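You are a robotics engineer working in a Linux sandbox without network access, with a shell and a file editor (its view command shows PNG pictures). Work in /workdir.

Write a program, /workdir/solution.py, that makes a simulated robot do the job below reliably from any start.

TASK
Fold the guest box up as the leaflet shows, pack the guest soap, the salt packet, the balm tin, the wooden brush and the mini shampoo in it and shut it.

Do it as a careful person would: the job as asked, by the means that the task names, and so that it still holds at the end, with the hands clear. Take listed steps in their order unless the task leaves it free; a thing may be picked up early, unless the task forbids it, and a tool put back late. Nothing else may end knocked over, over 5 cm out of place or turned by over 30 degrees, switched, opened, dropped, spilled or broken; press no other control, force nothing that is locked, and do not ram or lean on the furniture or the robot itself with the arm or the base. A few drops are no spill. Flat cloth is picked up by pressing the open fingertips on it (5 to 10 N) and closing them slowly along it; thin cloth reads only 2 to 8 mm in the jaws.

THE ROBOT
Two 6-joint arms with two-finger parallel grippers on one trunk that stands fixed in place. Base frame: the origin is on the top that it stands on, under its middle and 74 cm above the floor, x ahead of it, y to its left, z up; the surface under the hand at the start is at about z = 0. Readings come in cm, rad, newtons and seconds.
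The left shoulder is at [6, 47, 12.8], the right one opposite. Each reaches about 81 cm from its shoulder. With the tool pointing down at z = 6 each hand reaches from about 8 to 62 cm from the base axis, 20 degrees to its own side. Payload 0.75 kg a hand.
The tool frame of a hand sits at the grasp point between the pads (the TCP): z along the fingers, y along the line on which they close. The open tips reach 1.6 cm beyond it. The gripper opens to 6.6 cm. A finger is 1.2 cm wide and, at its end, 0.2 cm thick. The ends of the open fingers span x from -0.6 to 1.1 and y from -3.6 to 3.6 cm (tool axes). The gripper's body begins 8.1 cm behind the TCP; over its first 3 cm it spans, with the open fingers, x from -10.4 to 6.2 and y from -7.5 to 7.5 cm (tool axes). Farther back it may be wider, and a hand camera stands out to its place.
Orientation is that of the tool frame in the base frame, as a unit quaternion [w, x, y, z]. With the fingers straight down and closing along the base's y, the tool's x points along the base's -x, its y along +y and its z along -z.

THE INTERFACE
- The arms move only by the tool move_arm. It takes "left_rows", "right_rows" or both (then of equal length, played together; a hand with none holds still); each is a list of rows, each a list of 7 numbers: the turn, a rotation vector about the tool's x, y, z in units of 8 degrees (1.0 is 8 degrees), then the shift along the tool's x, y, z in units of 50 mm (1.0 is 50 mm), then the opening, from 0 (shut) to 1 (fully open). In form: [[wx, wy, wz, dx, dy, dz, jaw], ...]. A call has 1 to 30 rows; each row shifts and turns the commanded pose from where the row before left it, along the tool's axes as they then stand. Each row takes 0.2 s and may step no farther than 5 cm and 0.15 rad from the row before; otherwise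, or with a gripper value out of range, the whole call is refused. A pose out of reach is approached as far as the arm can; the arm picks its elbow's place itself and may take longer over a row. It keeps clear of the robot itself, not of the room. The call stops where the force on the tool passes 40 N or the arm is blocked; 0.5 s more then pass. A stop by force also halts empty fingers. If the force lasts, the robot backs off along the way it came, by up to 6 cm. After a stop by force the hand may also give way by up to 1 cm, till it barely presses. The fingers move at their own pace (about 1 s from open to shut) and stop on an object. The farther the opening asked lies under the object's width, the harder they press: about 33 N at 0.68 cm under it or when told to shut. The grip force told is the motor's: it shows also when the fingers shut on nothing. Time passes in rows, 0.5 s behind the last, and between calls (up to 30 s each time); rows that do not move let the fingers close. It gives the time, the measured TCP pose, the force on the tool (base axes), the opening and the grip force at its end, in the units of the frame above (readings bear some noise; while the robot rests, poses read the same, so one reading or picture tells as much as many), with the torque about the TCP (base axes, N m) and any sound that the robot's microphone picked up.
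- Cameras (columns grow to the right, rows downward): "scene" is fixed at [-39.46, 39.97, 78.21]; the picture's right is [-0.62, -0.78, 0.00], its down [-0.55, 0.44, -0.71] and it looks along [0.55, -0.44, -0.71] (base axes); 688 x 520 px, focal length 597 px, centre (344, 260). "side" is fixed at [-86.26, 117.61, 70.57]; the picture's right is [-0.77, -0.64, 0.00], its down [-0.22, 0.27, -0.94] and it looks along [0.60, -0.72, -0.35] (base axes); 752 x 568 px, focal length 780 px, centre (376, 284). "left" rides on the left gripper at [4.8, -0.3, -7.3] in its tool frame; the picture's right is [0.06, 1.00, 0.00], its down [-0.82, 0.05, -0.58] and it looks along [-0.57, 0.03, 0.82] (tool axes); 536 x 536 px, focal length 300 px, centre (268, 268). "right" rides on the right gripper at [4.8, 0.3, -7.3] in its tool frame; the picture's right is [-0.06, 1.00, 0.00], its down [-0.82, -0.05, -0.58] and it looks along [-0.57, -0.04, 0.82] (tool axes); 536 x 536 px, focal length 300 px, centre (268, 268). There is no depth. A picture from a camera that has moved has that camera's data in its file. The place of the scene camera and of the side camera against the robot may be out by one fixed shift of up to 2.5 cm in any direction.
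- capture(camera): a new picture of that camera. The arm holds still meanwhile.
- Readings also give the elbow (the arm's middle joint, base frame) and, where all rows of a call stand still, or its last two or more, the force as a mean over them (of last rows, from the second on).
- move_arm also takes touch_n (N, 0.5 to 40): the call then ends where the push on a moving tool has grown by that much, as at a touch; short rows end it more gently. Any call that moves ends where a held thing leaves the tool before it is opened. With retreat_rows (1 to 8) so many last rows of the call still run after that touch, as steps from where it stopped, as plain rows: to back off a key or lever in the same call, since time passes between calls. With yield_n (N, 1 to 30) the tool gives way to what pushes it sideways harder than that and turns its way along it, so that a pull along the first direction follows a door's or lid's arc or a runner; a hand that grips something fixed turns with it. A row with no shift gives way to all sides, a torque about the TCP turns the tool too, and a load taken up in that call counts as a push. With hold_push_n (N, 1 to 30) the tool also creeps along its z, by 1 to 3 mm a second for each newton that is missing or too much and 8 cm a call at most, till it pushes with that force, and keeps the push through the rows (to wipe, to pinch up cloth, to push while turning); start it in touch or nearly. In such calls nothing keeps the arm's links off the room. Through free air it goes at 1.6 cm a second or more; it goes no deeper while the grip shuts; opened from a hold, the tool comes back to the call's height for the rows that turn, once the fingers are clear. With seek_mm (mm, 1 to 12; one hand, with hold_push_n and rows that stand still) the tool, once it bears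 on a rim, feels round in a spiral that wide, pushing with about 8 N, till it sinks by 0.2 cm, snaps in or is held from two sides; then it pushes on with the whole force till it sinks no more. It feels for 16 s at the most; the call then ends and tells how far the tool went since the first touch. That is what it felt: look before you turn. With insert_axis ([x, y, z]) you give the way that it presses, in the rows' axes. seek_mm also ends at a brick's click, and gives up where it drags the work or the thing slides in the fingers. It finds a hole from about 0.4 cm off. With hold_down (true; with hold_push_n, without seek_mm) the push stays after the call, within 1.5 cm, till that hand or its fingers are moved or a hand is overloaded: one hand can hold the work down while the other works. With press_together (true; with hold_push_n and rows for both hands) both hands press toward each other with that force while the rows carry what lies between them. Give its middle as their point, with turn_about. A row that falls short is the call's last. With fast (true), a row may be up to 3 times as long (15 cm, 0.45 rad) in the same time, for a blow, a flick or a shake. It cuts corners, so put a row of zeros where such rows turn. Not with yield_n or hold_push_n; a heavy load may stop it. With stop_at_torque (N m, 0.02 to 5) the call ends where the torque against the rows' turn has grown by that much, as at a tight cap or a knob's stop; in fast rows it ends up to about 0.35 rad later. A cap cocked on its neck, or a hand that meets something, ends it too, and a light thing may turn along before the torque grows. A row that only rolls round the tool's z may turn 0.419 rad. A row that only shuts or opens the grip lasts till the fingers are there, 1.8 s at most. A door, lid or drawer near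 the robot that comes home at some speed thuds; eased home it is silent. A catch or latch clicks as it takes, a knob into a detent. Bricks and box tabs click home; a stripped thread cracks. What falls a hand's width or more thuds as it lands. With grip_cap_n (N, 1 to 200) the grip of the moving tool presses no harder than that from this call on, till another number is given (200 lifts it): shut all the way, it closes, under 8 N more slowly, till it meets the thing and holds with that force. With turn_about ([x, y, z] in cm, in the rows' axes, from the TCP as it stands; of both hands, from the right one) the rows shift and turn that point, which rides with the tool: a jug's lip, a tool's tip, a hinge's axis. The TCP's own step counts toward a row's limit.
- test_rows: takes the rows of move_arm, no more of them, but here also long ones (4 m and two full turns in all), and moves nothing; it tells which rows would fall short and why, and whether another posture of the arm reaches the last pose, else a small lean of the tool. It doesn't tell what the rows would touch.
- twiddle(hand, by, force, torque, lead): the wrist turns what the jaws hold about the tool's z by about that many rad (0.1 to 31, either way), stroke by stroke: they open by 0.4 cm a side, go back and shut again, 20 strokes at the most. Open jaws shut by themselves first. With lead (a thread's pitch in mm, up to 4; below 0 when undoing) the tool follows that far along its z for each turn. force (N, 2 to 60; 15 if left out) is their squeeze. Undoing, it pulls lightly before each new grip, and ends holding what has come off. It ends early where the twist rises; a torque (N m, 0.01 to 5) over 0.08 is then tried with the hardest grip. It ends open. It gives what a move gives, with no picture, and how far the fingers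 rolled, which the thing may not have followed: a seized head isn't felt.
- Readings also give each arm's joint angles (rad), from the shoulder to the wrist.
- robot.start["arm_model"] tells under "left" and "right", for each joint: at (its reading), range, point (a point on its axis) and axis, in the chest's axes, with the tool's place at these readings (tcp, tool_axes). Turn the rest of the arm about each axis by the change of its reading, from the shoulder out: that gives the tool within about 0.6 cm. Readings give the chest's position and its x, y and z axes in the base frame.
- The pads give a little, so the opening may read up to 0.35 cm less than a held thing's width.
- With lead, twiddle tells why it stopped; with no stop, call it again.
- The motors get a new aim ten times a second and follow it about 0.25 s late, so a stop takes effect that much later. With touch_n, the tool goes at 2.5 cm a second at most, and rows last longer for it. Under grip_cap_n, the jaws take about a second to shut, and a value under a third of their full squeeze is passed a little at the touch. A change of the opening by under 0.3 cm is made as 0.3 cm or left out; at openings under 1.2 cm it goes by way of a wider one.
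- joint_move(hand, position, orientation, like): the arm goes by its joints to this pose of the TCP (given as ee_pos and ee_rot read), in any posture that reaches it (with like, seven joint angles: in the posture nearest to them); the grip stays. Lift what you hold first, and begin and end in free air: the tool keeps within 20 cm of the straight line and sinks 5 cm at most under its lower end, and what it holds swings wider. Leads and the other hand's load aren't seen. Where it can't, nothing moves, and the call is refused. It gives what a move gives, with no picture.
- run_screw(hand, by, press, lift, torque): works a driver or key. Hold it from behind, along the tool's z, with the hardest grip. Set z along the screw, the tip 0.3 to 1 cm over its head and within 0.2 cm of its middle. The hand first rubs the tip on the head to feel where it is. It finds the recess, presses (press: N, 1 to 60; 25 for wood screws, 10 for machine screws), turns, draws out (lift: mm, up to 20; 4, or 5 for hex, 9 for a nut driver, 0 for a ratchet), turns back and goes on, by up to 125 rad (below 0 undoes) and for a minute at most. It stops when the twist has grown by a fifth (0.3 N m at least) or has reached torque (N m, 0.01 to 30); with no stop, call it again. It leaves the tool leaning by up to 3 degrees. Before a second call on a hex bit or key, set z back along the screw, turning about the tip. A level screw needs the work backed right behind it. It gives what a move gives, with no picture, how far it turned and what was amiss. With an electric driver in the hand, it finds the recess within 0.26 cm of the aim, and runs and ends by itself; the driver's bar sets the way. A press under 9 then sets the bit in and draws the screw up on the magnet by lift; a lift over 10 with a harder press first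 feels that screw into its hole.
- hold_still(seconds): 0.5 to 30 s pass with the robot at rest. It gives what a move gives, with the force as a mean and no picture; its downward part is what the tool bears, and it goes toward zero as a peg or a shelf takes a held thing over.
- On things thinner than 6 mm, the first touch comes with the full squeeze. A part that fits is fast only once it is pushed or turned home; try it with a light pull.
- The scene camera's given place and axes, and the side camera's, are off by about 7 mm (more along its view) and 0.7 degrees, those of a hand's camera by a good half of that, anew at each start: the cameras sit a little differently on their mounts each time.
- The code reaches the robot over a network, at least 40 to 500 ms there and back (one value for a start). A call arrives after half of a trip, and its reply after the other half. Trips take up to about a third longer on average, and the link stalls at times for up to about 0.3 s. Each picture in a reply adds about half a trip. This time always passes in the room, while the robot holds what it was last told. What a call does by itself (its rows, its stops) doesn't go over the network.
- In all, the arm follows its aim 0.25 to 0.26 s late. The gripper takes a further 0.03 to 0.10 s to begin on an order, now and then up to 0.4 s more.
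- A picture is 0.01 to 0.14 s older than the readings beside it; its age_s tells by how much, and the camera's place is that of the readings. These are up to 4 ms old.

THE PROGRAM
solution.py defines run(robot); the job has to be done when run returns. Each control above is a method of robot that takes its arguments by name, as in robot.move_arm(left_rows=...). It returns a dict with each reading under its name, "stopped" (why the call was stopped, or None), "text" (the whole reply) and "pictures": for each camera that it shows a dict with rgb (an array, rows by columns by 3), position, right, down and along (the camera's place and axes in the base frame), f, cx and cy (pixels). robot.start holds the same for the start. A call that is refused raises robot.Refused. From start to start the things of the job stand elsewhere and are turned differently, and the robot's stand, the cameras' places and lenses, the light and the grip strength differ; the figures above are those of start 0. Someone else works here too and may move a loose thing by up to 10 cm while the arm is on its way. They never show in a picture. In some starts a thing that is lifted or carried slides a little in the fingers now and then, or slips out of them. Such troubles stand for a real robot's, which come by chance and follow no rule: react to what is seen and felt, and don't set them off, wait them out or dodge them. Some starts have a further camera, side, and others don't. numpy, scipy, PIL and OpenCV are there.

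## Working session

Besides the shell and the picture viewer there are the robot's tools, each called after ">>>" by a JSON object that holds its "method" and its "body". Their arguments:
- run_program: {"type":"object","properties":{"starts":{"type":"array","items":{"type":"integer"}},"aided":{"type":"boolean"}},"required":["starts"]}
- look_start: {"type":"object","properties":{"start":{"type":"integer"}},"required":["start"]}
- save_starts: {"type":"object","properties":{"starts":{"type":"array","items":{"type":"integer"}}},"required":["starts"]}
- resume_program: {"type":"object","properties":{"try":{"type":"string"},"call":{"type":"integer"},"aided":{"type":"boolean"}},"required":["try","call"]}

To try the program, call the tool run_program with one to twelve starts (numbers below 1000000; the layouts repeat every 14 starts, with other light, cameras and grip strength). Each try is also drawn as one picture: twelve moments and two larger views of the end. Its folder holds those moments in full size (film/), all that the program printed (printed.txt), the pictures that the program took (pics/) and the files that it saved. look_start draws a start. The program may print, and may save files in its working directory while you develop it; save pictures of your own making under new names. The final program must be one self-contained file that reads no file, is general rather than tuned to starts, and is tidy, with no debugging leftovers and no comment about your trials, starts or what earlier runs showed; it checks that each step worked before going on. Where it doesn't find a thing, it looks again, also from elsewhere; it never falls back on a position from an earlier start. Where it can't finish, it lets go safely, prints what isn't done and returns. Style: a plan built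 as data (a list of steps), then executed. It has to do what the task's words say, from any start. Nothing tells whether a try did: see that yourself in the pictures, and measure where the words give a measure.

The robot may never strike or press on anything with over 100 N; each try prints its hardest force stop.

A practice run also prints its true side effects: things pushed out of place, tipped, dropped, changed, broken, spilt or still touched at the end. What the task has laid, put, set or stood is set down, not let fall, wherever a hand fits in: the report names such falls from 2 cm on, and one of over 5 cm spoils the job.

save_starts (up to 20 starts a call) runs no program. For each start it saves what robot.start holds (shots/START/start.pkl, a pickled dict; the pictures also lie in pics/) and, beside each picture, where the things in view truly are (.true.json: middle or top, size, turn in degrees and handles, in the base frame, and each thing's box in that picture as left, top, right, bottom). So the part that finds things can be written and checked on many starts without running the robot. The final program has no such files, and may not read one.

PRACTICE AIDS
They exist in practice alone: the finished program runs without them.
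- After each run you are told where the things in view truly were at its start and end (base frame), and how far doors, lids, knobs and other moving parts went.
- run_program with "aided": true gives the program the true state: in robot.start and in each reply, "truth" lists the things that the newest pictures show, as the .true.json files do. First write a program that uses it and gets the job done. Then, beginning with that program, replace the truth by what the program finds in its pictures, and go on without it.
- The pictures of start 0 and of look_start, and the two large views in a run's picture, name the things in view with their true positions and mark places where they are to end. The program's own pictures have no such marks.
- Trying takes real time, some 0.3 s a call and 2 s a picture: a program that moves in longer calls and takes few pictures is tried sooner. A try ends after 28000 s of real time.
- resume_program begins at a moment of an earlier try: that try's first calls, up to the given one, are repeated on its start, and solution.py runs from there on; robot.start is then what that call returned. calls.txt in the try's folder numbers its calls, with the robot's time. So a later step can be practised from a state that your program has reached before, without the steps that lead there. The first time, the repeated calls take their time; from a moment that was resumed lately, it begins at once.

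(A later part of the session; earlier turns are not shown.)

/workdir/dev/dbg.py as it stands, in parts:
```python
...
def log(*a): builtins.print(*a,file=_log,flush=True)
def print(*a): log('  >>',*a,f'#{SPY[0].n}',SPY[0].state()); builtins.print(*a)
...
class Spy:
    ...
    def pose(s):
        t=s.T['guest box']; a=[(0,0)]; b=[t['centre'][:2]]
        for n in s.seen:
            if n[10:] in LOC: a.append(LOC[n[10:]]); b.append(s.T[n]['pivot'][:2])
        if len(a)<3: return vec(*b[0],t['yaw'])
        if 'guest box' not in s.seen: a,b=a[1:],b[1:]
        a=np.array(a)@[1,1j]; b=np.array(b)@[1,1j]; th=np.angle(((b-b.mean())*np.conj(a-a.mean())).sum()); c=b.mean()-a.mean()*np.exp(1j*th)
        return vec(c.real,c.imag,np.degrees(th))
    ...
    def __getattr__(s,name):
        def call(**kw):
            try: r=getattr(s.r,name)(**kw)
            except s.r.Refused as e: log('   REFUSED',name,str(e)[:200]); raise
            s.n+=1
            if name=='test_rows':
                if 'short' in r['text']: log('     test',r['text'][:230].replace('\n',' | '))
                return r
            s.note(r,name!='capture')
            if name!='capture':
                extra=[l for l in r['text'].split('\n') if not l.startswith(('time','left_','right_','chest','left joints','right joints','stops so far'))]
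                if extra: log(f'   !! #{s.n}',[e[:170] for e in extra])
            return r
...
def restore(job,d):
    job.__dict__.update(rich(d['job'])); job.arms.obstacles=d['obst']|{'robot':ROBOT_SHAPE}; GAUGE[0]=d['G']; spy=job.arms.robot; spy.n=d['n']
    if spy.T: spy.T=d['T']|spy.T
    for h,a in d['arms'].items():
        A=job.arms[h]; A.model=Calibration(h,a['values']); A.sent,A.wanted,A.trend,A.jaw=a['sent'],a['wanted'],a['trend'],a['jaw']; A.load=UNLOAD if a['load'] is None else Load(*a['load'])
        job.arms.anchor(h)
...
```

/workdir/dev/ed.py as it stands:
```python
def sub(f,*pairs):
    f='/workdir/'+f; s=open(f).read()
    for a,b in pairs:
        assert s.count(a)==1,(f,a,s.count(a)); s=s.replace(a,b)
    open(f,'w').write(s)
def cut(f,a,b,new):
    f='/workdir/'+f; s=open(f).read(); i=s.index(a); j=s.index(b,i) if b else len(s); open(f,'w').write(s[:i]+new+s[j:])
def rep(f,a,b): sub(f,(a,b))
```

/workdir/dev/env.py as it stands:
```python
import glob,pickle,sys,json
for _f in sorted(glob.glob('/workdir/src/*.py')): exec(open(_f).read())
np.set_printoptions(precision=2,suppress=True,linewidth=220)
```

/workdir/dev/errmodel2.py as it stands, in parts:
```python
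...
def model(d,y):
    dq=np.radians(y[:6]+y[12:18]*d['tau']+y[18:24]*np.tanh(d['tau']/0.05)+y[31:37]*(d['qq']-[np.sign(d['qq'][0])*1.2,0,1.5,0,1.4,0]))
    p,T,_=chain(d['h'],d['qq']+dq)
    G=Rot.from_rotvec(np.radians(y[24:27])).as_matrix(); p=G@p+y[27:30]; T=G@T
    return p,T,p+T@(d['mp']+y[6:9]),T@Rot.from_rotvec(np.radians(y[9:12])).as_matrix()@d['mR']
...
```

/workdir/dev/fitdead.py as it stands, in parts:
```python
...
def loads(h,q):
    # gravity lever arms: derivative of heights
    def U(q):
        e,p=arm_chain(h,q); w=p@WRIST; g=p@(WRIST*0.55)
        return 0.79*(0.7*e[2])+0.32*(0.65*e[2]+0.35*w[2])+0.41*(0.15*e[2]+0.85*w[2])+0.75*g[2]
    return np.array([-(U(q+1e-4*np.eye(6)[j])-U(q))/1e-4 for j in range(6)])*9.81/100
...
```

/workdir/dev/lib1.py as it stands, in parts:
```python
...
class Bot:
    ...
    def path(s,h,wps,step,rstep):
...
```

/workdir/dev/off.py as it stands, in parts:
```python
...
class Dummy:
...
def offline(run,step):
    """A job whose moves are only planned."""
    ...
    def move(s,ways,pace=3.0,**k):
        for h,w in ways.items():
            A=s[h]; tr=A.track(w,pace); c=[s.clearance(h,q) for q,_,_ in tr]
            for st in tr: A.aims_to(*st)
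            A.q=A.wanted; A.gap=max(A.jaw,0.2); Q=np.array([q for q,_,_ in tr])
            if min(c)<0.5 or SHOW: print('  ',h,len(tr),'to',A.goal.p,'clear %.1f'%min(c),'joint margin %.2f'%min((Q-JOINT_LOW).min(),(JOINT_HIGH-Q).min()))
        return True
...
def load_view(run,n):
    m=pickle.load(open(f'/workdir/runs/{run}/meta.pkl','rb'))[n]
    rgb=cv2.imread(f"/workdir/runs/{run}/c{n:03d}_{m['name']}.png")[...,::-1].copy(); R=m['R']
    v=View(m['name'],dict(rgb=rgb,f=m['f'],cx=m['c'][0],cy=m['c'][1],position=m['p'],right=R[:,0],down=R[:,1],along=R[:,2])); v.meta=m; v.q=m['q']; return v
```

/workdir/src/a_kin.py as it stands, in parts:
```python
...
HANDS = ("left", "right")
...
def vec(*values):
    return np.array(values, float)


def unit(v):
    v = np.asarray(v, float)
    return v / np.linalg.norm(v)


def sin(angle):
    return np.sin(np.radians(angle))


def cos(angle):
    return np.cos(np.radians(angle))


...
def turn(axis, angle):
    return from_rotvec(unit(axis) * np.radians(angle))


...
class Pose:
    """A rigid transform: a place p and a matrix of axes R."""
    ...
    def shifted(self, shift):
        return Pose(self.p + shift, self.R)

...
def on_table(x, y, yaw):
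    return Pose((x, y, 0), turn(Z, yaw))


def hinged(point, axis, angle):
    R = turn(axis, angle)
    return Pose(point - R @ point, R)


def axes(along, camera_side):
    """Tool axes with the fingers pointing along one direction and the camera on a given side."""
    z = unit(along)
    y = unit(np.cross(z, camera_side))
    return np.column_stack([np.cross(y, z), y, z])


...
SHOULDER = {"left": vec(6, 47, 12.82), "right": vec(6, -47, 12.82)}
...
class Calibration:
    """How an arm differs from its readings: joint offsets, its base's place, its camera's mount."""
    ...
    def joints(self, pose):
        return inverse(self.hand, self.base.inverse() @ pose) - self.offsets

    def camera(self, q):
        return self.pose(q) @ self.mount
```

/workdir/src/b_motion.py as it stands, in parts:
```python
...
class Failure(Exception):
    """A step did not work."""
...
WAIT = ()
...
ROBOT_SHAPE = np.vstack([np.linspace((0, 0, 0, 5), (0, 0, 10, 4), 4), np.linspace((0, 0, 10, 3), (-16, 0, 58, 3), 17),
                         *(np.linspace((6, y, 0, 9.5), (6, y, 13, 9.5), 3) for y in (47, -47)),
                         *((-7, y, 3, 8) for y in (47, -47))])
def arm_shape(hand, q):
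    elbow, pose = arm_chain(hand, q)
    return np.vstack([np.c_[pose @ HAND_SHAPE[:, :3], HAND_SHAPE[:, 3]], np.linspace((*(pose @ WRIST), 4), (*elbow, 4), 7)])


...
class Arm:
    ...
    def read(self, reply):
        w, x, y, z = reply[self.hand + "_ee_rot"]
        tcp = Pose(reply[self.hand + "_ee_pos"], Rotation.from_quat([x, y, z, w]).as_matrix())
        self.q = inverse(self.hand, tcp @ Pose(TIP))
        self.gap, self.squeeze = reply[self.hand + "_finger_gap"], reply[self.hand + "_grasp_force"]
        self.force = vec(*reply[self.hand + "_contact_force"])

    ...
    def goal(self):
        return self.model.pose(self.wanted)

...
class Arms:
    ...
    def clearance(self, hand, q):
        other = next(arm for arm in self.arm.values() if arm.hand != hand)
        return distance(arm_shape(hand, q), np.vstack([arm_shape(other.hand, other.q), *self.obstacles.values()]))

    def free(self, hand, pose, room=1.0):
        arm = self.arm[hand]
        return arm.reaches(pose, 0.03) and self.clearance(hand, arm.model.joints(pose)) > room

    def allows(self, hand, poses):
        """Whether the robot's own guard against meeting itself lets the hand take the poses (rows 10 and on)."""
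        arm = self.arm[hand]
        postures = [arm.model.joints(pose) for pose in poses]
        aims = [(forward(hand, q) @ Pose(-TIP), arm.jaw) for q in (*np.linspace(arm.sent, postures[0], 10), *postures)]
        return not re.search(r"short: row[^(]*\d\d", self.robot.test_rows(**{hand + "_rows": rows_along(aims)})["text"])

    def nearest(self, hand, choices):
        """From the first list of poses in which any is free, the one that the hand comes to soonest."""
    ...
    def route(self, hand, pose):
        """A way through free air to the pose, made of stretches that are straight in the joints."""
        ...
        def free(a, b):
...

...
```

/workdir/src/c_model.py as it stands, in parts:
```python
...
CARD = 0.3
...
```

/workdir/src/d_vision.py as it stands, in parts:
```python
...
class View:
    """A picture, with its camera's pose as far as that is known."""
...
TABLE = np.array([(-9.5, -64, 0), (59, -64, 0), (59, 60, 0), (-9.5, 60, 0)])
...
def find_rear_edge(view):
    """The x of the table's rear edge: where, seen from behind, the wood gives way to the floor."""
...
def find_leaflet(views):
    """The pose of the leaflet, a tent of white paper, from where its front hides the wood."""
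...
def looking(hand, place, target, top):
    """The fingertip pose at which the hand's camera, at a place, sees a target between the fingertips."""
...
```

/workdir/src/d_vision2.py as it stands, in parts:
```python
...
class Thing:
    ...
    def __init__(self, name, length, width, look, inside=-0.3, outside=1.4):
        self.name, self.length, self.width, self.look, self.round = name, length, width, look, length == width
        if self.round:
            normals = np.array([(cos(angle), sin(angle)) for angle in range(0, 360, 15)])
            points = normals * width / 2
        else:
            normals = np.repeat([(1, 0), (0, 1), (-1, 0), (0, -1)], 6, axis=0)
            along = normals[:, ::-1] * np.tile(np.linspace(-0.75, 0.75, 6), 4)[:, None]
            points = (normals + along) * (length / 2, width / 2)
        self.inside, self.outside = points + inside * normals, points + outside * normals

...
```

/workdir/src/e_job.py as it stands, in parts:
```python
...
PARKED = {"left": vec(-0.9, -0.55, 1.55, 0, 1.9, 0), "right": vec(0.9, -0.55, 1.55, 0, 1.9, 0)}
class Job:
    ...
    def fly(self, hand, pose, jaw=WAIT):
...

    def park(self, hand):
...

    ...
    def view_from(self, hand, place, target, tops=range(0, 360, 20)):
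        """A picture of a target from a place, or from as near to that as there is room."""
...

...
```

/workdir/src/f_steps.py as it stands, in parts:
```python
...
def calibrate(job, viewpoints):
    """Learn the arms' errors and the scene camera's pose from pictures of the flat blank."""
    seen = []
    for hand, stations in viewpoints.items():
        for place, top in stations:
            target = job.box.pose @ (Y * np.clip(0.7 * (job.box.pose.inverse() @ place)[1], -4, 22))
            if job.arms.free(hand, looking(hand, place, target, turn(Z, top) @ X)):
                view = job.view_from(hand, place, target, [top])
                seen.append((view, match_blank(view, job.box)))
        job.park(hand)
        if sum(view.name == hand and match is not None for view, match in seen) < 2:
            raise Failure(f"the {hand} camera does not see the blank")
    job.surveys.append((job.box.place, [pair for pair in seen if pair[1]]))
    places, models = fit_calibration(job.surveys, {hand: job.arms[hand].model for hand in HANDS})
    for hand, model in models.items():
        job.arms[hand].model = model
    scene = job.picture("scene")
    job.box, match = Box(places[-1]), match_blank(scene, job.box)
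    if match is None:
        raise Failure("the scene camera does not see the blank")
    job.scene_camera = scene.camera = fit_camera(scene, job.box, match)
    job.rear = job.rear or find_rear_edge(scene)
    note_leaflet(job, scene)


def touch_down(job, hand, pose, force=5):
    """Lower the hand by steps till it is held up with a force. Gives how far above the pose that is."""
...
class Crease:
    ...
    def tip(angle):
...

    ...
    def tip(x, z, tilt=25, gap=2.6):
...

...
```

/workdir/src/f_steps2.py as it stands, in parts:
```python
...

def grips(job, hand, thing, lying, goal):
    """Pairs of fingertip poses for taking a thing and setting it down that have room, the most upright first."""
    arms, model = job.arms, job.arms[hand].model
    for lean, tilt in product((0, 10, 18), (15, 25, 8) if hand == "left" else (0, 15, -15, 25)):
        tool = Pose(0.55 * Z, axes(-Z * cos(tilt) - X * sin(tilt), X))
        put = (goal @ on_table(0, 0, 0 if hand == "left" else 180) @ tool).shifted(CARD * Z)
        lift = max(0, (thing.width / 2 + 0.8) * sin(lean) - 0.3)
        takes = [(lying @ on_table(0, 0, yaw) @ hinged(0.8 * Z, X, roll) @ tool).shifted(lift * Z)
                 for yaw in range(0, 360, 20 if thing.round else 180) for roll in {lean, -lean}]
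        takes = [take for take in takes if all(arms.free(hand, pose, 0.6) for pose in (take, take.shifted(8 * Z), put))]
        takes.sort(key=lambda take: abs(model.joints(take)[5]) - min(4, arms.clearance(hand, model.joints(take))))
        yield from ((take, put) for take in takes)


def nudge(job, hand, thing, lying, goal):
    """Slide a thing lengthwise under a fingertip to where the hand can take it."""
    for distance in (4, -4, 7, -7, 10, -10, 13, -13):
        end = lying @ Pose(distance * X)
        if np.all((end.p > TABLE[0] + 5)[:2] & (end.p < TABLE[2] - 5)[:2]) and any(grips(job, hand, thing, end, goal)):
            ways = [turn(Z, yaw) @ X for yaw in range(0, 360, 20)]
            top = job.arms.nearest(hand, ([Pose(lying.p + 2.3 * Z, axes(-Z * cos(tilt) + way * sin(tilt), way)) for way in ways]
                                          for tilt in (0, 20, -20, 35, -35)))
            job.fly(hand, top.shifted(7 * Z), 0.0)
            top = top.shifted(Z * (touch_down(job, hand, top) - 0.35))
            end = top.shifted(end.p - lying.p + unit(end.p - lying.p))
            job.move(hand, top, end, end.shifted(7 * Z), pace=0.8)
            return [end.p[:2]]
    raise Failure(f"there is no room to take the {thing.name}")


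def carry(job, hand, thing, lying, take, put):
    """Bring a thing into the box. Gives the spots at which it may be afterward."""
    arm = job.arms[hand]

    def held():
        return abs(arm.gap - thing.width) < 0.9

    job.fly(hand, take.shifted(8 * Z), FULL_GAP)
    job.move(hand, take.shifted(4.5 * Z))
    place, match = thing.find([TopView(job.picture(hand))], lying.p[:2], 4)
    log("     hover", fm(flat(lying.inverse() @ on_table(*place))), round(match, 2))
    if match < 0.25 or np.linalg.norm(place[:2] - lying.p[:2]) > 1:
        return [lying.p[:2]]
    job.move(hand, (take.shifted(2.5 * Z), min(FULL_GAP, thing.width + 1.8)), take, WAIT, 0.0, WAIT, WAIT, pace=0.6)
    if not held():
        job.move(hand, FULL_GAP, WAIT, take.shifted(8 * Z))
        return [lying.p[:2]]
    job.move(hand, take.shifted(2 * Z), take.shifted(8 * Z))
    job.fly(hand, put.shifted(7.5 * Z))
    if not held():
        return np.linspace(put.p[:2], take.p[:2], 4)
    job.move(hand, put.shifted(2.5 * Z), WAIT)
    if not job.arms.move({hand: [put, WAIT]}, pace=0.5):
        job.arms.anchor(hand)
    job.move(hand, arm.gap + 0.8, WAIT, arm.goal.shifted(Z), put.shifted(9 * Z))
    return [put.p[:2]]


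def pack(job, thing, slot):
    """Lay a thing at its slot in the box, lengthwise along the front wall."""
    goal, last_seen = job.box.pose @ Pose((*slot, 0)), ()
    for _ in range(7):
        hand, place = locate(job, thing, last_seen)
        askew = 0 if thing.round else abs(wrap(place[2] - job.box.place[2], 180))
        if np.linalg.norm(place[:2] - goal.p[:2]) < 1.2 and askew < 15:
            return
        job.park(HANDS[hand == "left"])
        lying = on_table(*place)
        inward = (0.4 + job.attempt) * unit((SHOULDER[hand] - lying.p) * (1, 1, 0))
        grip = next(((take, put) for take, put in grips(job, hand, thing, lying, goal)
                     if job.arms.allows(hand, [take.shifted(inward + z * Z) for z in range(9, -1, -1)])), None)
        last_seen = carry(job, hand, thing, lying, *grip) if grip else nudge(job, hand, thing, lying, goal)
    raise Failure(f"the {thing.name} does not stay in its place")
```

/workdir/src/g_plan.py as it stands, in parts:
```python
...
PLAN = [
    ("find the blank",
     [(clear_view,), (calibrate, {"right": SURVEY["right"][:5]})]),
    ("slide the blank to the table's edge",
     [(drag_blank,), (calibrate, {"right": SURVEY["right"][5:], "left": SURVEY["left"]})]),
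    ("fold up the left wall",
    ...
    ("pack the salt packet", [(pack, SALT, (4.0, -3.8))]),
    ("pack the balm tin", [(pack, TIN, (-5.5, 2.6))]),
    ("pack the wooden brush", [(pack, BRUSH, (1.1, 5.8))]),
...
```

View /workdir/runs/110_start26/film.png

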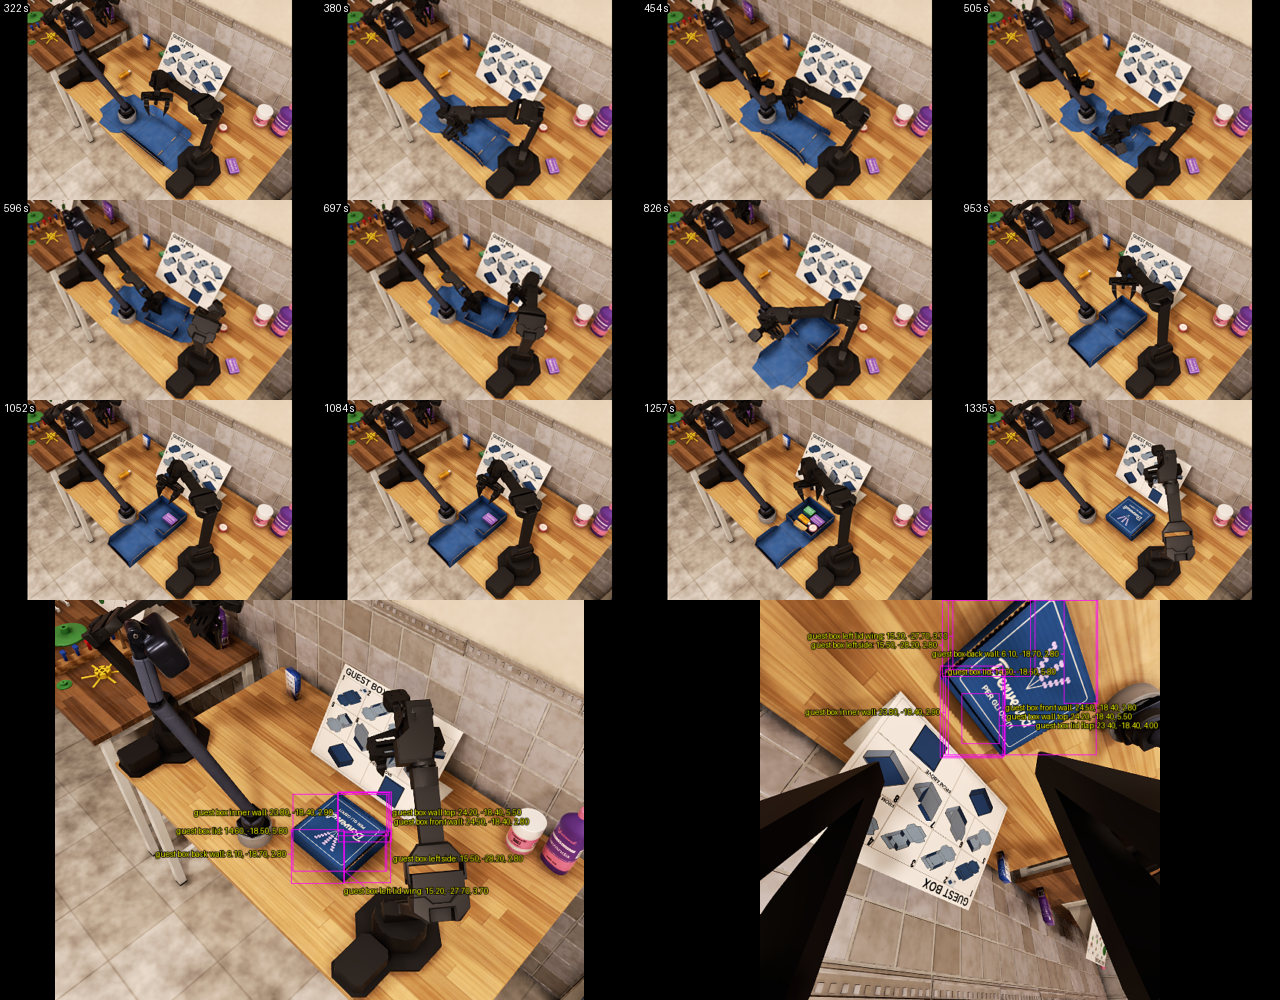

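```bash
cd /workdir && cat dev/mont.py; ls runs/110_start26 | tr '\n' ' '; sed -n '356,368p' runs/110_start26/calls.txt
```

```text
import sys,glob
from PIL import Image, ImageDraw
def mont(files,out,cols=3,scale=1.0):
    ims=[Image.open(f).convert('RGB') for f in files]
    ims=[im.resize((int(im.width*scale),int(im.height*scale)),Image.LANCZOS) for im in ims]
    w=max(i.width for i in ims);h=max(i.height for i in ims)
    cols=min(cols,len(ims))
    W=Image.new('RGB',(w*cols,h*((len(ims)+cols-1)//cols)))
    d=ImageDraw.Draw(W)
    for j,im in enumerate(ims):
        W.paste(im,(w*(j%cols),h*(j//cols)))
        d.rectangle([w*(j%cols),h*(j//cols),w*(j%cols)+130,h*(j//cols)+12],fill='black')
        d.text((w*(j%cols)+2,h*(j//cols)),files[j].split('/')[-1],fill='yellow')
    W.save(out)
if __name__=='__main__':
    mont(sys.argv[4:],sys.argv[1],int(sys.argv[2]),float(sys.argv[3]))
c341_left.png c343_right.png c345_left.png c347_right.png c349_right.png c359_right.png c370_right.png c373_left.png c382_scene.png c384_right.png c385_scene.png c388_left.png c397_scene.png c399_right.png c400_scene.png c403_left.png c408_left.png c418_right.png c420_right.png c424_right.png c433_right.png c435_left.png c440_left.png c449_right.png c451_left.png c456_left.png c465_right.png c470_right.png c471_scene.png c497_right.png c498_scene.png calls.txt film film.png log.txt meta.pkl pics printed.txt solution.py states.pkl 356 992.7 s move_arm
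357 993.5 s move_arm
358 994.6 s move_arm
359 994.7 s capture
360 998.9 s move_arm
361 1000.2 s move_arm
362 1006.9 s move_arm
363 1009.3 s move_arm
364 1010.5 s move_arm
365 1011.3 s joint_move
366 1013.3 s move_arm
367 1014.2 s joint_move
368 1016.1 s move_arm
```

```bash
cd /workdir && python3 dev/mont.py tmp/m.png 3 0.75 runs/110_start26/c359_right.png runs/110_start26/c373_left.png runs/110_start26/c408_left.png runs/110_start26/c370_right.png runs/110_start26/c465_right.png runs/110_start26/c403_left.png; grep -n "TABLE" src/d_vision.py | head; grep -n "def find_leaflet" -A45 src/d_vision.py
```

```text
92:TABLE = np.array([(-9.5, -64, 0), (59, -64, 0), (59, 60, 0), (-9.5, 60, 0)])
107:    return (1 - wood) * ramp(view.smooth.min(2), 110, 150) * view.silhouette([(TABLE, 1)]) - wood * view.lit
110:def find_leaflet(views):
111-    """The pose of the leaflet, a tent of white paper, from where its front hides the wood."""
112-    evidence = {view: paper(view) for view in views}
113-
114-    def score(x):
115-        return sum(view.support([(on_table(*x) @ LEAFLET_FACE, 1)], evidence[view]) for view in views)
116-
117-    guess = max(product(range(15, 50, 3), range(-40, 41, 4), range(-45, 46, 9)), key=score)
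118-    return on_table(*climb(score, guess, (2, 2, 5)))
119-
120-
121-def leaflet_shape(pose):
122-    """Spheres on the leaflet's two slopes."""
123-    section = np.vstack([np.linspace((0, 0, 0), (13.5, 0, 26.5), 11), np.linspace((14, 0, 24), (19.3, 0, 0), 7)])
124-    points = np.vstack([section + y * Y for y in np.linspace(-21, 21, 15)])
125-    return np.c_[pose @ points, np.ones(len(points))]
126-
127-
128-# ---------------------------------------------------------------- calibration on the flat blank
129-
130-OUTLINE = np.array([
131-    (0, -20.25), (3.6, -20.25), (3.7, -20.56), (6.9, -20.56), (7.0, -20.25), (9.08, -20.25), (9.37, -15.13),
132-    (9.37, -14.46), (9.9, -14.83), (13.73, -14.83), (14.76, -12.8), (14.76, -8.83), (14.95, -8.83),
133-    (14.95, 8.83), (14.76, 8.83), (14.76, 12.8), (13.73, 14.83), (9.9, 14.83), (9.2, 14.99), (10.42, 15.36),
134-    (11.81, 16.71), (12.86, 18.32), (13.68, 19.97), (13.68, 29.22), (9.24, 31.03), (9.24, 31.77),
135-    (8.68, 31.8), (7.53, 36.2), (0, 36.2)])
136-
137-
138-def outline_samples(spacing=0.5):
139-    """Points on the flat blank's outline and their outward normals."""
140-    points, normals = [], []
141-    for a, b in zip(OUTLINE, OUTLINE[1:]):
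142-        length = np.linalg.norm(b - a)
143-        count = int(length / spacing) if length > 0.9 else 0
144-        for k in range(count):
145-            points.append([*(a + (b - a) * (k + 0.5) / count), CARD])
146-            normals.append([(b - a)[1] / length, (a - b)[0] / length, 0])
147-    mirror = vec(-1, 1, 1)
148-    return np.r_[points, points * mirror], np.r_[normals, normals * mirror]
149-
150-
151-EDGE, EDGE_NORMALS = outline_samples()
152-
153-
154-def card_edges(view, pixels, normals, span):
155-    """Near each pixel, along its normal, the place where the card ends, and whether there is one."""
```

View /workdir/tmp/m.png

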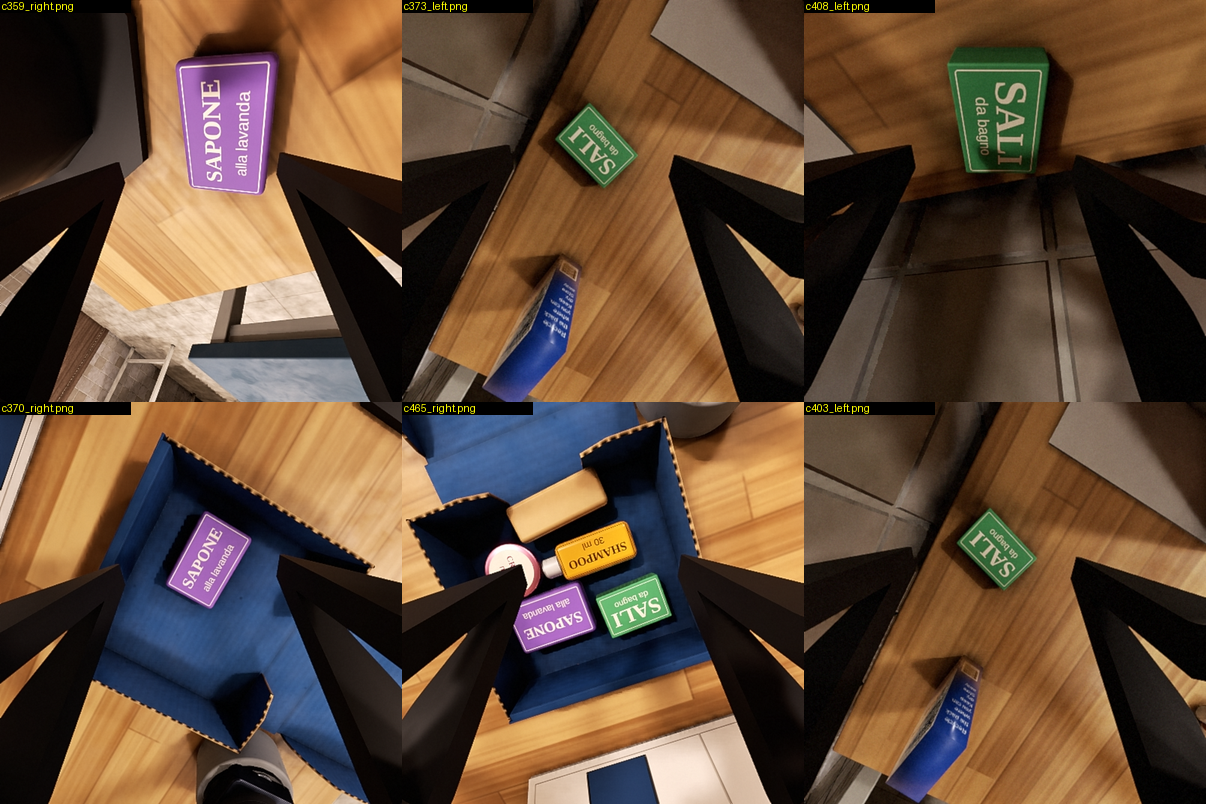

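```bash
cd /workdir && cat dev/off.py; sed -n 60,108p src/d_vision.py; python3 - <<'E'
import json,glob
for s in range(14):
    T={}
    for f in glob.glob(f'/workdir/shots/{s}/pics/*.true.json'):
        d=json.load(open(f)); d=d if isinstance(d,list) else d.get('things',d)
        for t in d: T[t['name']]=t
    print(s,'; '.join(f"{n[:14]} {t['centre'][0]:.0f},{t['centre'][1]:.0f} {t['size'][0]:.0f}x{t['size'][1]:.0f}x{t['size'][2]:.0f}" for n,t in T.items() if 'centre' in t and not n.startswith('guest box') and t['centre'][0]>38 and abs(t['centre'][1])<70))
E
```

```text
exec(open('/workdir/dev/env.py').read())
import os; os.chdir('/workdir/tmp'); exec(open('/workdir/dev/dbg.py').read()); os.chdir('/workdir')
log=print=builtins.print
Arms.move=_move
class Dummy:
    def __init__(s): s.start=pickle.load(open('/workdir/shots/0/start.pkl','rb')); s.T={}; s.n=0
def offline(run,step):
    """A job whose moves are only planned."""
    job=Job(Dummy()); Arms.anchor=lambda s,h,aim=None:None; Arms.rest=lambda s,t:None
    d=pickle.loads(pickle.load(open(f'/workdir/runs/{run}/states.pkl','rb'))[step]); restore(job,d); job.arms.robot.T=d['T']
    for A in job.arms.arm.values(): A.q=A.wanted
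    def move(s,ways,pace=3.0,**k):
        for h,w in ways.items():
            A=s[h]; tr=A.track(w,pace); c=[s.clearance(h,q) for q,_,_ in tr]
            for st in tr: A.aims_to(*st)
            A.q=A.wanted; A.gap=max(A.jaw,0.2); Q=np.array([q for q,_,_ in tr])
            if min(c)<0.5 or SHOW: print('  ',h,len(tr),'to',A.goal.p,'clear %.1f'%min(c),'joint margin %.2f'%min((Q-JOINT_LOW).min(),(JOINT_HIGH-Q).min()))
        return True
    Arms.move=move
    return job
SHOW=1
def load_view(run,n):
    m=pickle.load(open(f'/workdir/runs/{run}/meta.pkl','rb'))[n]
    rgb=cv2.imread(f"/workdir/runs/{run}/c{n:03d}_{m['name']}.png")[...,::-1].copy(); R=m['R']
    v=View(m['name'],dict(rgb=rgb,f=m['f'],cx=m['c'][0],cy=m['c'][1],position=m['p'],right=R[:,0],down=R[:,1],along=R[:,2])); v.meta=m; v.q=m['q']; return v


def box_support(views, box):
    return sum(view.support(box.patches(view.camera.p), view.card) for view in views)


def fit_box(views, box, ranges=None, spread=1.5, rounds=18):
    """Fit the box's place to the views, and those of its angles for which a range is given."""
    ranges = ranges or {}
    low, high = np.reshape(list(ranges.values()), (-1, 2)).T

    def state(x):
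        return Box(x[:3], box.angles | dict(zip(ranges, np.clip(x[3:], low, high) if len(x) > 3 else ())))

    def score(x):
        return box_support(views, state(x))

    place = climb(score, box.place, vec(1, 1, 3) * spread, rounds)
    if not ranges:
        return state(place)
    grid = np.linspace(low, high, min(60, int(200 ** (1 / len(ranges))))).T
    guess = max((np.r_[spot, angles] for spot in (box.place, place) for angles in product(*grid)), key=score)
    return state(climb(score, guess, [0.25, 0.25, 0.7] + [2.5] * len(ranges), 14))


def find_blank(view):
    """The flat blank's place, from no knowledge but that it lies on the table within the arms' reach."""
    trials = [Box((x, y, yaw)) for x in range(-5, 50, 5) for y in range(-50, 51, 5) for yaw in range(-180, 180, 20)]
    trials.sort(key=lambda trial: -box_support([view], trial))
    return max((fit_box([view], trial, spread=2.5) for trial in trials[:6]), key=lambda box: box_support([view], box))


TABLE = np.array([(-9.5, -64, 0), (59, -64, 0), (59, 60, 0), (-9.5, 60, 0)])
LEAFLET_FACE = np.array([(0, -21, 0), (0, 21, 0), (13.5, 21, 26.5), (13.5, -21, 26.5)])


def find_rear_edge(view):
    """The x of the table's rear edge: where, seen from behind, the wood gives way to the floor."""
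    xs = np.arange(-20, -5, 0.1)
    pixels = view.pixels(np.array([[(x, y, -3) for y in range(-36, 16)] for x in xs]))
    blueness = sample(view.blueness, pixels)
    steps = (blueness[:-8] - blueness[8:]) * (blueness[:-8] < 0.05) * view.shows(pixels[:-8])
    return xs[4 + steps.sum(1).argmax()]


def paper(view):
    wood = ramp(view.blueness, -0.15, -0.25)
    return (1 - wood) * ramp(view.smooth.min(2), 110, 150) * view.silhouette([(TABLE, 1)]) - wood * view.lit

0 salt packet 38,27 6x4x2; pocket tissue  54,37 6x3x10
1 balm tin 47,-43 5x5x2; pocket tissue  54,37 6x3x10; bath salts jar 55,-54 8x8x11
2 
3 bath salts jar 55,-54 8x8x11
4 salt packet 53,21 6x4x2; balm tin 42,-51 5x5x2; pocket tissue  54,37 6x3x10; bath salts jar 55,-54 8x8x11; bubble bath bo 56,-64 8x5x23
5 pocket tissue  54,37 6x3x10; bath salts jar 55,-54 8x8x11; bubble bath bo 56,-64 8x5x23
6 guest soap 41,-52 8x5x2; bath salts jar 55,-54 8x8x11
7 guest soap 43,-39 8x5x2; bath salts jar 55,-54 8x8x11
8 salt packet 42,24 6x4x2; pocket tissue  54,37 6x3x10; bath salts jar 55,-54 8x8x11; bubble bath bo 56,-64 8x5x23
9 guest soap 46,-42 8x5x2; pocket tissue  54,37 6x3x10; bath salts jar 55,-54 8x8x11; bubble bath bo 56,-64 8x5x23
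10 pocket tissue  54,37 6x3x10; bath salts jar 55,-54 8x8x11
11 guest soap 42,-35 8x5x2; mini shampoo 39,27 9x3x2
12 salt packet 52,23 6x4x2; pocket tissue  49,37 6x3x10; bath salts jar 50,-54 8x8x11
13 salt packet 39,25 6x4x2
```

```bash
cd /workdir; grep -h "nudge" runs/*/log.txt | head; grep -h gauge runs/10[5-9]*/log.txt | cut -c1-60; cat > tmp/t.py <<'E'
exec(open('/workdir/dev/off.py').read())
d=pickle.loads(pickle.load(open('/workdir/runs/110_start26/states.pkl','rb'))[30]); print(d['job']['rear'],d['G'])
v=load_view('110_start26',373)
for px in ((284,0),(37,460)):
    r=v.camera.R@vec(*((vec(*px)-v.centre)/v.f),1); print(v.camera.p-r*v.camera.p[2]/r[2])
for s in range(14):
    st=pickle.load(open(f'/workdir/shots/{s}/start.pkl','rb')); print(s,round(find_rear_edge(View('scene',st['pictures']['scene'])),1),end='; ')
E
python3 tmp/t.py
```

```text
    nudge #348 true 4.8 31.4 24
  gauge 0.73 -0.00 -0.05 -8.1 [133, 208, 107, 174]
  gauge 1.02 0.03 -0.27 -8.1 [84, 116, 95, 147, 153, 135, 15
  gauge -0.05 0.00 -1.09 -9.0 [126, 126, 138, 101, 119]
  gauge -0.57 -0.14 -0.54 -9.0 [101, 127, 135, 152, 206, 166
  gauge 0.00 -0.00 -1.09 -9.0 [101, 117, 131, 100, 111]
  gauge -0.49 0.24 0.12 -9.0 [83, 104, 133, 179, 184, 126, 1
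  gauge 0.51 -0.01 -0.36 -8.4 [77, 100, 124, 110, 126]
  gauge -0.09 0.09 0.13 -8.4 [87, 111, 137, 195, 189, 153, 1
  gauge -0.47 0.17 0.09 -14.3 [113, 147, 140, 158, 116]
  gauge -0.50 0.14 0.05 -14.3 [123, 85, 127, 187, 246, 155, 
-14.299999999999919 [-0.5   0.14  0.05]
[56.02 11.99  0.  ]
[57.1  52.64  0.  ]
0 -8.2; 1 -7.9; 2 -10.0; 3 -8.6; 4 -10.1; 5 -8.9; 6 -6.4; 7 -9.1; 8 -8.3; 9 -9.5; 10 -8.6; 11 -8.3; 12 -13.4; 13 -7.5; 
```

```bash
cd /workdir && python3 - <<'E'
import sys; sys.path.insert(0,'dev')
from ed import *
rep('src/f_steps.py','''    job.rear = job.rear or find_rear_edge(scene)
''','''    job.rear = job.rear or find_rear_edge(scene)
    job.arms.obstacles["wall"] = wall_shape(job.rear + TABLE_DEPTH)
''')
rep('src/d_vision.py','''LEAFLET_FACE =''','''TABLE_DEPTH = 71
LEAFLET_FACE =''')
rep('src/d_vision.py','''def leaflet_shape(pose):''','''def wall_shape(x):
    """One vast sphere for the wall behind the table."""
    return vec(x + 1e4, 0, 0, 1e4)


def leaflet_shape(pose):''')
cut('src/f_steps2.py','def grips(','def carry(','''def grips(job, hand, thing, lying, goal):
    """Pairs of fingertip poses for taking a thing and setting it down that have room, the most upright first."""
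    arms = job.arms

    def awkwardness(take):
        """Less for a straight wrist, for room around the hand, and away from what stands along the wall."""
        q = arms[hand].model.joints(take)
        by_wall = max(0, (arm_shape(hand, q) @ (1, 0, 0, 1)).max() - (job.rear + TABLE_DEPTH - 14))
        return abs(q[5]) - min(4, arms.clearance(hand, q)) + by_wall

    for lean, tilt in product((0, 10) if thing.wide else (0, 10, 18), (15, 25, 8) if hand == "left" else (0, 15, -15, 25)):
        tool = Pose(0.55 * Z, axes(-Z * cos(tilt) - X * sin(tilt), X))
        put = (goal @ on_table(0, 0, 0 if hand == "left" else 180) @ tool).shifted(CARD * Z)
        lift = max(0, (thing.width / 2 + 0.8) * sin(lean) - 0.3)
        takes = [(lying @ on_table(0, 0, yaw) @ hinged(0.8 * Z, X, roll) @ tool).shifted(lift * Z)
                 for yaw in range(0, 360, 20 if thing.round else 180) for roll in {lean, -lean}]
        takes = [take for take in takes if all(arms.free(hand, pose, 0.6) for pose in (take, take.shifted(8 * Z), put))]
        yield from ((take, put) for take in sorted(takes, key=awkwardness))


def allowed_grip(job, hand, thing, lying, goal):
    """The first grip that the robot allows with a margin, which grows with each failed attempt."""
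    inward = (0.4 + job.attempt / 2) * unit((SHOULDER[hand] - lying.p) * (1, 1, 0))
    return next(((take, put) for take, put in grips(job, hand, thing, lying, goal)
                 if job.arms.allows(hand, [take.shifted(inward + z * Z) for z in range(9, -1, -1)])), None)


def nudge(job, hand, thing, lying, goal):
    """Slide a thing under a fingertip to where the hand can take it; a narrow one only lengthwise, lest it tip."""
    for distance, way in product((4, 7, 10, 13), range(0, 360, 30 if thing.wide else 180)):
        end = lying @ Pose(turn(Z, way) @ X * distance)
        if np.all((end.p > TABLE[0] + 5)[:2] & (end.p < TABLE[2] - 5)[:2]) and allowed_grip(job, hand, thing, end, goal):
            ways = [turn(Z, yaw) @ X for yaw in range(0, 360, 20)]
            top = job.arms.nearest(hand, ([Pose(lying.p + 2.3 * Z, axes(-Z * cos(tilt) + way * sin(tilt), way)) for way in ways]
                                          for tilt in (0, 20, -20, 35, -35)))
            job.fly(hand, top.shifted(7 * Z), 0.0)
            top = top.shifted(Z * (touch_down(job, hand, top) - 0.35))
            end = top.shifted(end.p - lying.p + unit(end.p - lying.p))
            job.move(hand, top, end, end.shifted(7 * Z), pace=0.8)
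            return [end.p[:2]]
    raise Failure(f"there is no room to take the {thing.name}")


''')
rep('src/f_steps2.py','''    job.move(hand, put.shifted(2.5 * Z), WAIT)
    if not job.arms.move({hand: [put, WAIT]}, pace=0.5):
''','''    job.move(hand, put.shifted(2.5 * Z), WAIT)
    if held() and not job.arms.move({hand: [put, WAIT]}, pace=0.5):
''')
cut('src/f_steps2.py','        if np.linalg.norm(place[:2] - goal.p[:2]) < 1.2','    raise Failure(f"the {thing.name} does not stay','''        if max(np.linalg.norm(place[:2] - goal.p[:2]) / 1.2, askew / 15) < 1 + job.attempt / 2:
            return
        job.park(HANDS[hand == "left"])
        lying = on_table(*place)
        grip = allowed_grip(job, hand, thing, lying, goal)
        last_seen = carry(job, hand, thing, lying, *grip) if grip else nudge(job, hand, thing, lying, goal)
''')
rep('src/d_vision2.py','''        self.name, self.length, self.width, self.look, self.round = name, length, width, look, length == width
''','''        self.name, self.width, self.look = name, width, look
        self.round, self.wide = length == width, width > 4
''')
rep('src/g_plan.py','(-5.5, 2.6)','(-5.6, 3.1)')
rep('dev/dbg.py',"job.arms.obstacles=d['obst']|{'robot':ROBOT_SHAPE};","job.arms.obstacles=d['obst']|{'robot':ROBOT_SHAPE}|({'wall':wall_shape(job.rear+TABLE_DEPTH)} if job.rear else {});")
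rep('dev/dbg.py',"log('     test',r['text'][:230].replace('\\n',' | '))","log('     test',r['text'][22:75])")
E
cat > tmp/t.py <<'E'
exec(open('/workdir/dev/off.py').read())
import json,glob
SHOW=0
for s in range(14):
    job=offline('110_start26',30)
    st=pickle.load(open(f'/workdir/shots/{s}/start.pkl','rb')); v=View('scene',st['pictures']['scene'])
    job.rear=-14 if s==12 else -9
    job.arms.obstacles['leaflet']=leaflet_shape(find_leaflet([v])); job.arms.obstacles['wall']=wall_shape(job.rear+71)
    for h in HANDS: A=job.arms[h]; A.model=Calibration(h); A.q=A.wanted=A.sent=PARKED[h]
    T={}
    for f in glob.glob(f'/workdir/shots/{s}/pics/*.true.json'):
        d=json.load(open(f)); d=d if isinstance(d,list) else d.get('things',d)
        for t in d: T[t['name']]=t
    dx=-5*(s==12); D=[(54+dx,37,3.2,10.6),(55+dx,-54,4,11),(56+dx,-64,4,23)]
    out=[]
    for _,acts in PLAN:
        if acts[0][0].__name__!='pack': continue
        _,th,slot=acts[0]
        if th.name not in T: out.append(th.name[-5:]+' ?'); continue
        t=T[th.name]; lying=on_table(*t['centre'][:2],t['yaw']); goal=job.box.pose@Pose((*slot,0)); h='left' if lying.p[1]>-7 else 'right'
        g=next(grips(job,h,th,lying,goal),None)
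        if not g: out.append(th.name[-5:]+' NUDGE'); continue
        q=job.arms[h].model.joints(g[0]); S=arm_shape(h,q)
        dd=min(np.hypot(max(0,np.hypot(x-a,y-b)-r),max(0,z-hh))-rr for x,y,z,rr in S for a,b,r,hh in D)
        try:
            job.view_from=lambda hand,place,target,tops=range(0,360,20),job=job: job.move(hand,*job.arms.route(hand,job.arms.nearest(hand,([looking(hand,vec(*shift)+place,target,turn(Z,top)@X) for top in tops] for shift in sorted(product(range(-16,17,4),range(-16,17,4),(0,6)),key=np.linalg.norm)))))
            job.view_from(h,(*lying.p[:2],23),(*lying.p[:2],1)); S=arm_shape(h,job.arms[h].q)
            dv=min(np.hypot(max(0,np.hypot(x-a,y-b)-r),max(0,z-hh))-rr for x,y,z,rr in S for a,b,r,hh in D)
            job.fly(h,g[0].shifted(8*Z)); job.fly(h,g[1].shifted(7.5*Z)); job.park(h); e=''
        except Failure as p: e=' '+str(p)
        out.append(f"{th.name[-5:]} t{np.degrees(np.arccos(min(1,-g[0].R[2,2]))):.0f} c{job.arms.clearance(h,q):.1f}"+(f" D{dd:.1f}/{dv:.1f}" if min(dd,dv)<8 else '')+e)
    print(s,' | '.join(out))
E
python3 tmp/t.py
```

```text
0  soap t0 c13.8 D7.6/14.3 | acket t15 c1.5 D7.2/13.8 | m tin t0 c5.9 | brush t18 c0.6 | ampoo t15 c7.2
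1  soap t0 c12.3 | acket t15 c5.5 | m tin t0 c4.2 D1.3/9.9 | brush t15 c11.8 | ampoo t15 c11.3
2  soap t0 c14.1 D5.1/11.2 | acket t15 c6.9 | m tin t0 c1.4 | brush t30 c1.1 | ampoo t15 c9.8
3  soap t0 c2.8 | acket t15 c7.6 | m tin t0 c6.3 | brush t15 c1.4 | ampoo t15 c3.8
4  soap t0 c7.0 | acket t15 c0.8 D4.3/9.8 | m tin t0 c12.1 D2.8/6.6 | brush t15 c8.0 | ampoo t15 c1.8
5  soap t0 c5.6 | acket t15 c10.1 | m tin t15 c1.1 | brush t25 c1.3 | ampoo t15 c13.3
6  soap t0 c9.4 D0.4/7.1 | acket t15 c6.1 | m tin t0 c3.9 | brush t15 c7.7 | ampoo t15 c2.7
7  soap t0 c3.6 | acket t15 c6.5 | m tin t0 c9.4 | brush t15 c4.2 | ampoo t15 c3.2
8  soap t0 c4.2 | acket t15 c4.7 D6.1/14.5 | m tin t0 c5.6 D5.2/14.4 | brush t15 c6.4 | ampoo t15 c4.0
9  soap t0 c1.3 D1.5/7.5 | acket t15 c1.5 | m tin t0 c6.8 | brush t25 c1.4 | ampoo t15 c7.0
10  soap t0 c10.6 | acket t15 c8.6 | m tin t0 c1.8 | brush t15 c3.8 | ampoo t15 c12.0
11  soap t0 c5.0 | acket t15 c4.5 | m tin t0 c5.8 | brush t27 c3.2 | ampoo t15 c2.6
12  soap t25 c0.9 | acket NUDGE | m tin t0 c5.0 | brush t15 c7.5 | ampoo t15 c6.9
13  soap t0 c5.2 | acket t15 c5.9 | m tin t0 c13.5 D4.7/11.1 | brush t15 c6.0 | ampoo t15 c6.8
```

```bash
cd /workdir && python3 - <<'E'
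import sys; sys.path.insert(0,'dev')
from ed import *
cut('src/f_steps2.py','def grips(','def allowed_grip(','''def grips(job, hand, thing, lying, goal):
    """Pairs of fingertip poses for taking a thing and setting it down that have room, the handiest first."""
    arms, found = job.arms, []
    tilts = (15, 25, 8) if hand == "left" else (0, 15, -15, 25)
    for lean, tilt, yaw in product((0, 10, -10) + (18, -18) * (not thing.wide), tilts, range(0, 360, 20 if thing.round else 180)):
        tool = Pose(0.55 * Z, axes(-Z * cos(tilt) - X * sin(tilt), X))
        put = (goal @ on_table(0, 0, 0 if hand == "left" else 180) @ tool).shifted(CARD * Z)
        lift = max(0, (thing.width / 2 + 0.8) * sin(abs(lean)) - 0.3)
        take = (lying @ on_table(0, 0, yaw) @ hinged(0.8 * Z, X, lean) @ tool).shifted(lift * Z)
        if all(arms.free(hand, pose, 0.6) for pose in (take, take.shifted(8 * Z), put)):
            q = arms[hand].model.joints(take)
            by_wall = max(0, (arm_shape(hand, q) @ (1, 0, 0, 1)).max() - (job.rear + TABLE_DEPTH - 14))
            slant = 0.4 * abs(lean) + 0.15 * abs(tilt - tilts[0])
            found.append((slant + abs(q[5]) + by_wall - min(3, arms.clearance(hand, q)), take, put))
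    return [(take, put) for _, take, put in sorted(found, key=lambda grip: grip[0])]


''')
E
python3 tmp/t.py
```

```text
Traceback (most recent call last):
  File "/workdir/tmp/t.py", line 21, in <module>
    g=next(grips(job,h,th,lying,goal),None)
TypeError: 'list' object is not an iterator
```

```bash
cd /workdir && sed -i 's/next(grips(job,h,th,lying,goal),None)/next(iter(grips(job,h,th,lying,goal)),None)/' tmp/t.py && cp tmp/t.py dev/gripcheck.py && time python3 tmp/t.py
```

```text
0  soap t0 c13.8 D7.6/14.3 | acket t15 c1.5 D7.2/13.8 | m tin t0 c5.9 | brush t27 c3.1 | ampoo t15 c7.2
1  soap t0 c12.3 | acket t15 c5.5 | m tin t15 c5.6 D1.8/9.9 | brush t15 c11.8 | ampoo t15 c11.3
2  soap t0 c14.1 D5.1/11.2 | acket t15 c6.9 | m tin t0 c1.4 | brush t30 c1.1 | ampoo t15 c9.8
3  soap t0 c2.8 | acket t15 c7.6 | m tin t0 c6.3 | brush t15 c1.4 | ampoo t15 c3.8
4  soap t0 c7.0 | acket t15 c0.8 D4.3/9.8 | m tin t0 c12.1 D2.8/6.6 | brush t15 c8.0 | ampoo t15 c1.8
5  soap t0 c5.6 | acket t15 c10.1 | m tin t15 c1.1 | brush t25 c1.3 | ampoo t15 c13.3
6  soap t15 c13.3 D4.2/7.1 | acket t15 c6.1 | m tin t0 c3.3 | brush t15 c7.7 | ampoo t15 c2.7
7  soap t0 c3.6 | acket t15 c6.5 | m tin t0 c9.4 | brush t15 c4.2 | ampoo t15 c3.2
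8  soap t0 c4.2 | acket t15 c4.7 D6.1/14.5 | m tin t0 c3.7 | brush t15 c6.4 | ampoo t15 c4.0
9  soap t0 c1.3 D1.5/7.5 | acket t15 c1.5 | m tin t0 c6.8 | brush t25 c1.4 | ampoo t15 c7.0
10  soap t0 c10.6 | acket t15 c8.6 | m tin t0 c1.8 | brush t15 c3.8 | ampoo t15 c12.0
11  soap t0 c5.0 | acket t15 c4.5 | m tin t0 c5.8 | brush t27 c3.2 | ampoo t15 c2.6
12  soap t25 c0.9 | acket NUDGE | m tin t0 c5.0 | brush t15 c7.5 | ampoo t15 c6.9
13  soap t0 c5.2 | acket t15 c5.9 | m tin t0 c13.5 D4.7/11.1 | brush t15 c6.0 | ampoo t15 c6.8
real	0m35.737s
user	0m35.738s
sys	0m0.176s
```

```bash
cd /workdir && dev/mk
```

```text
(no output)
```

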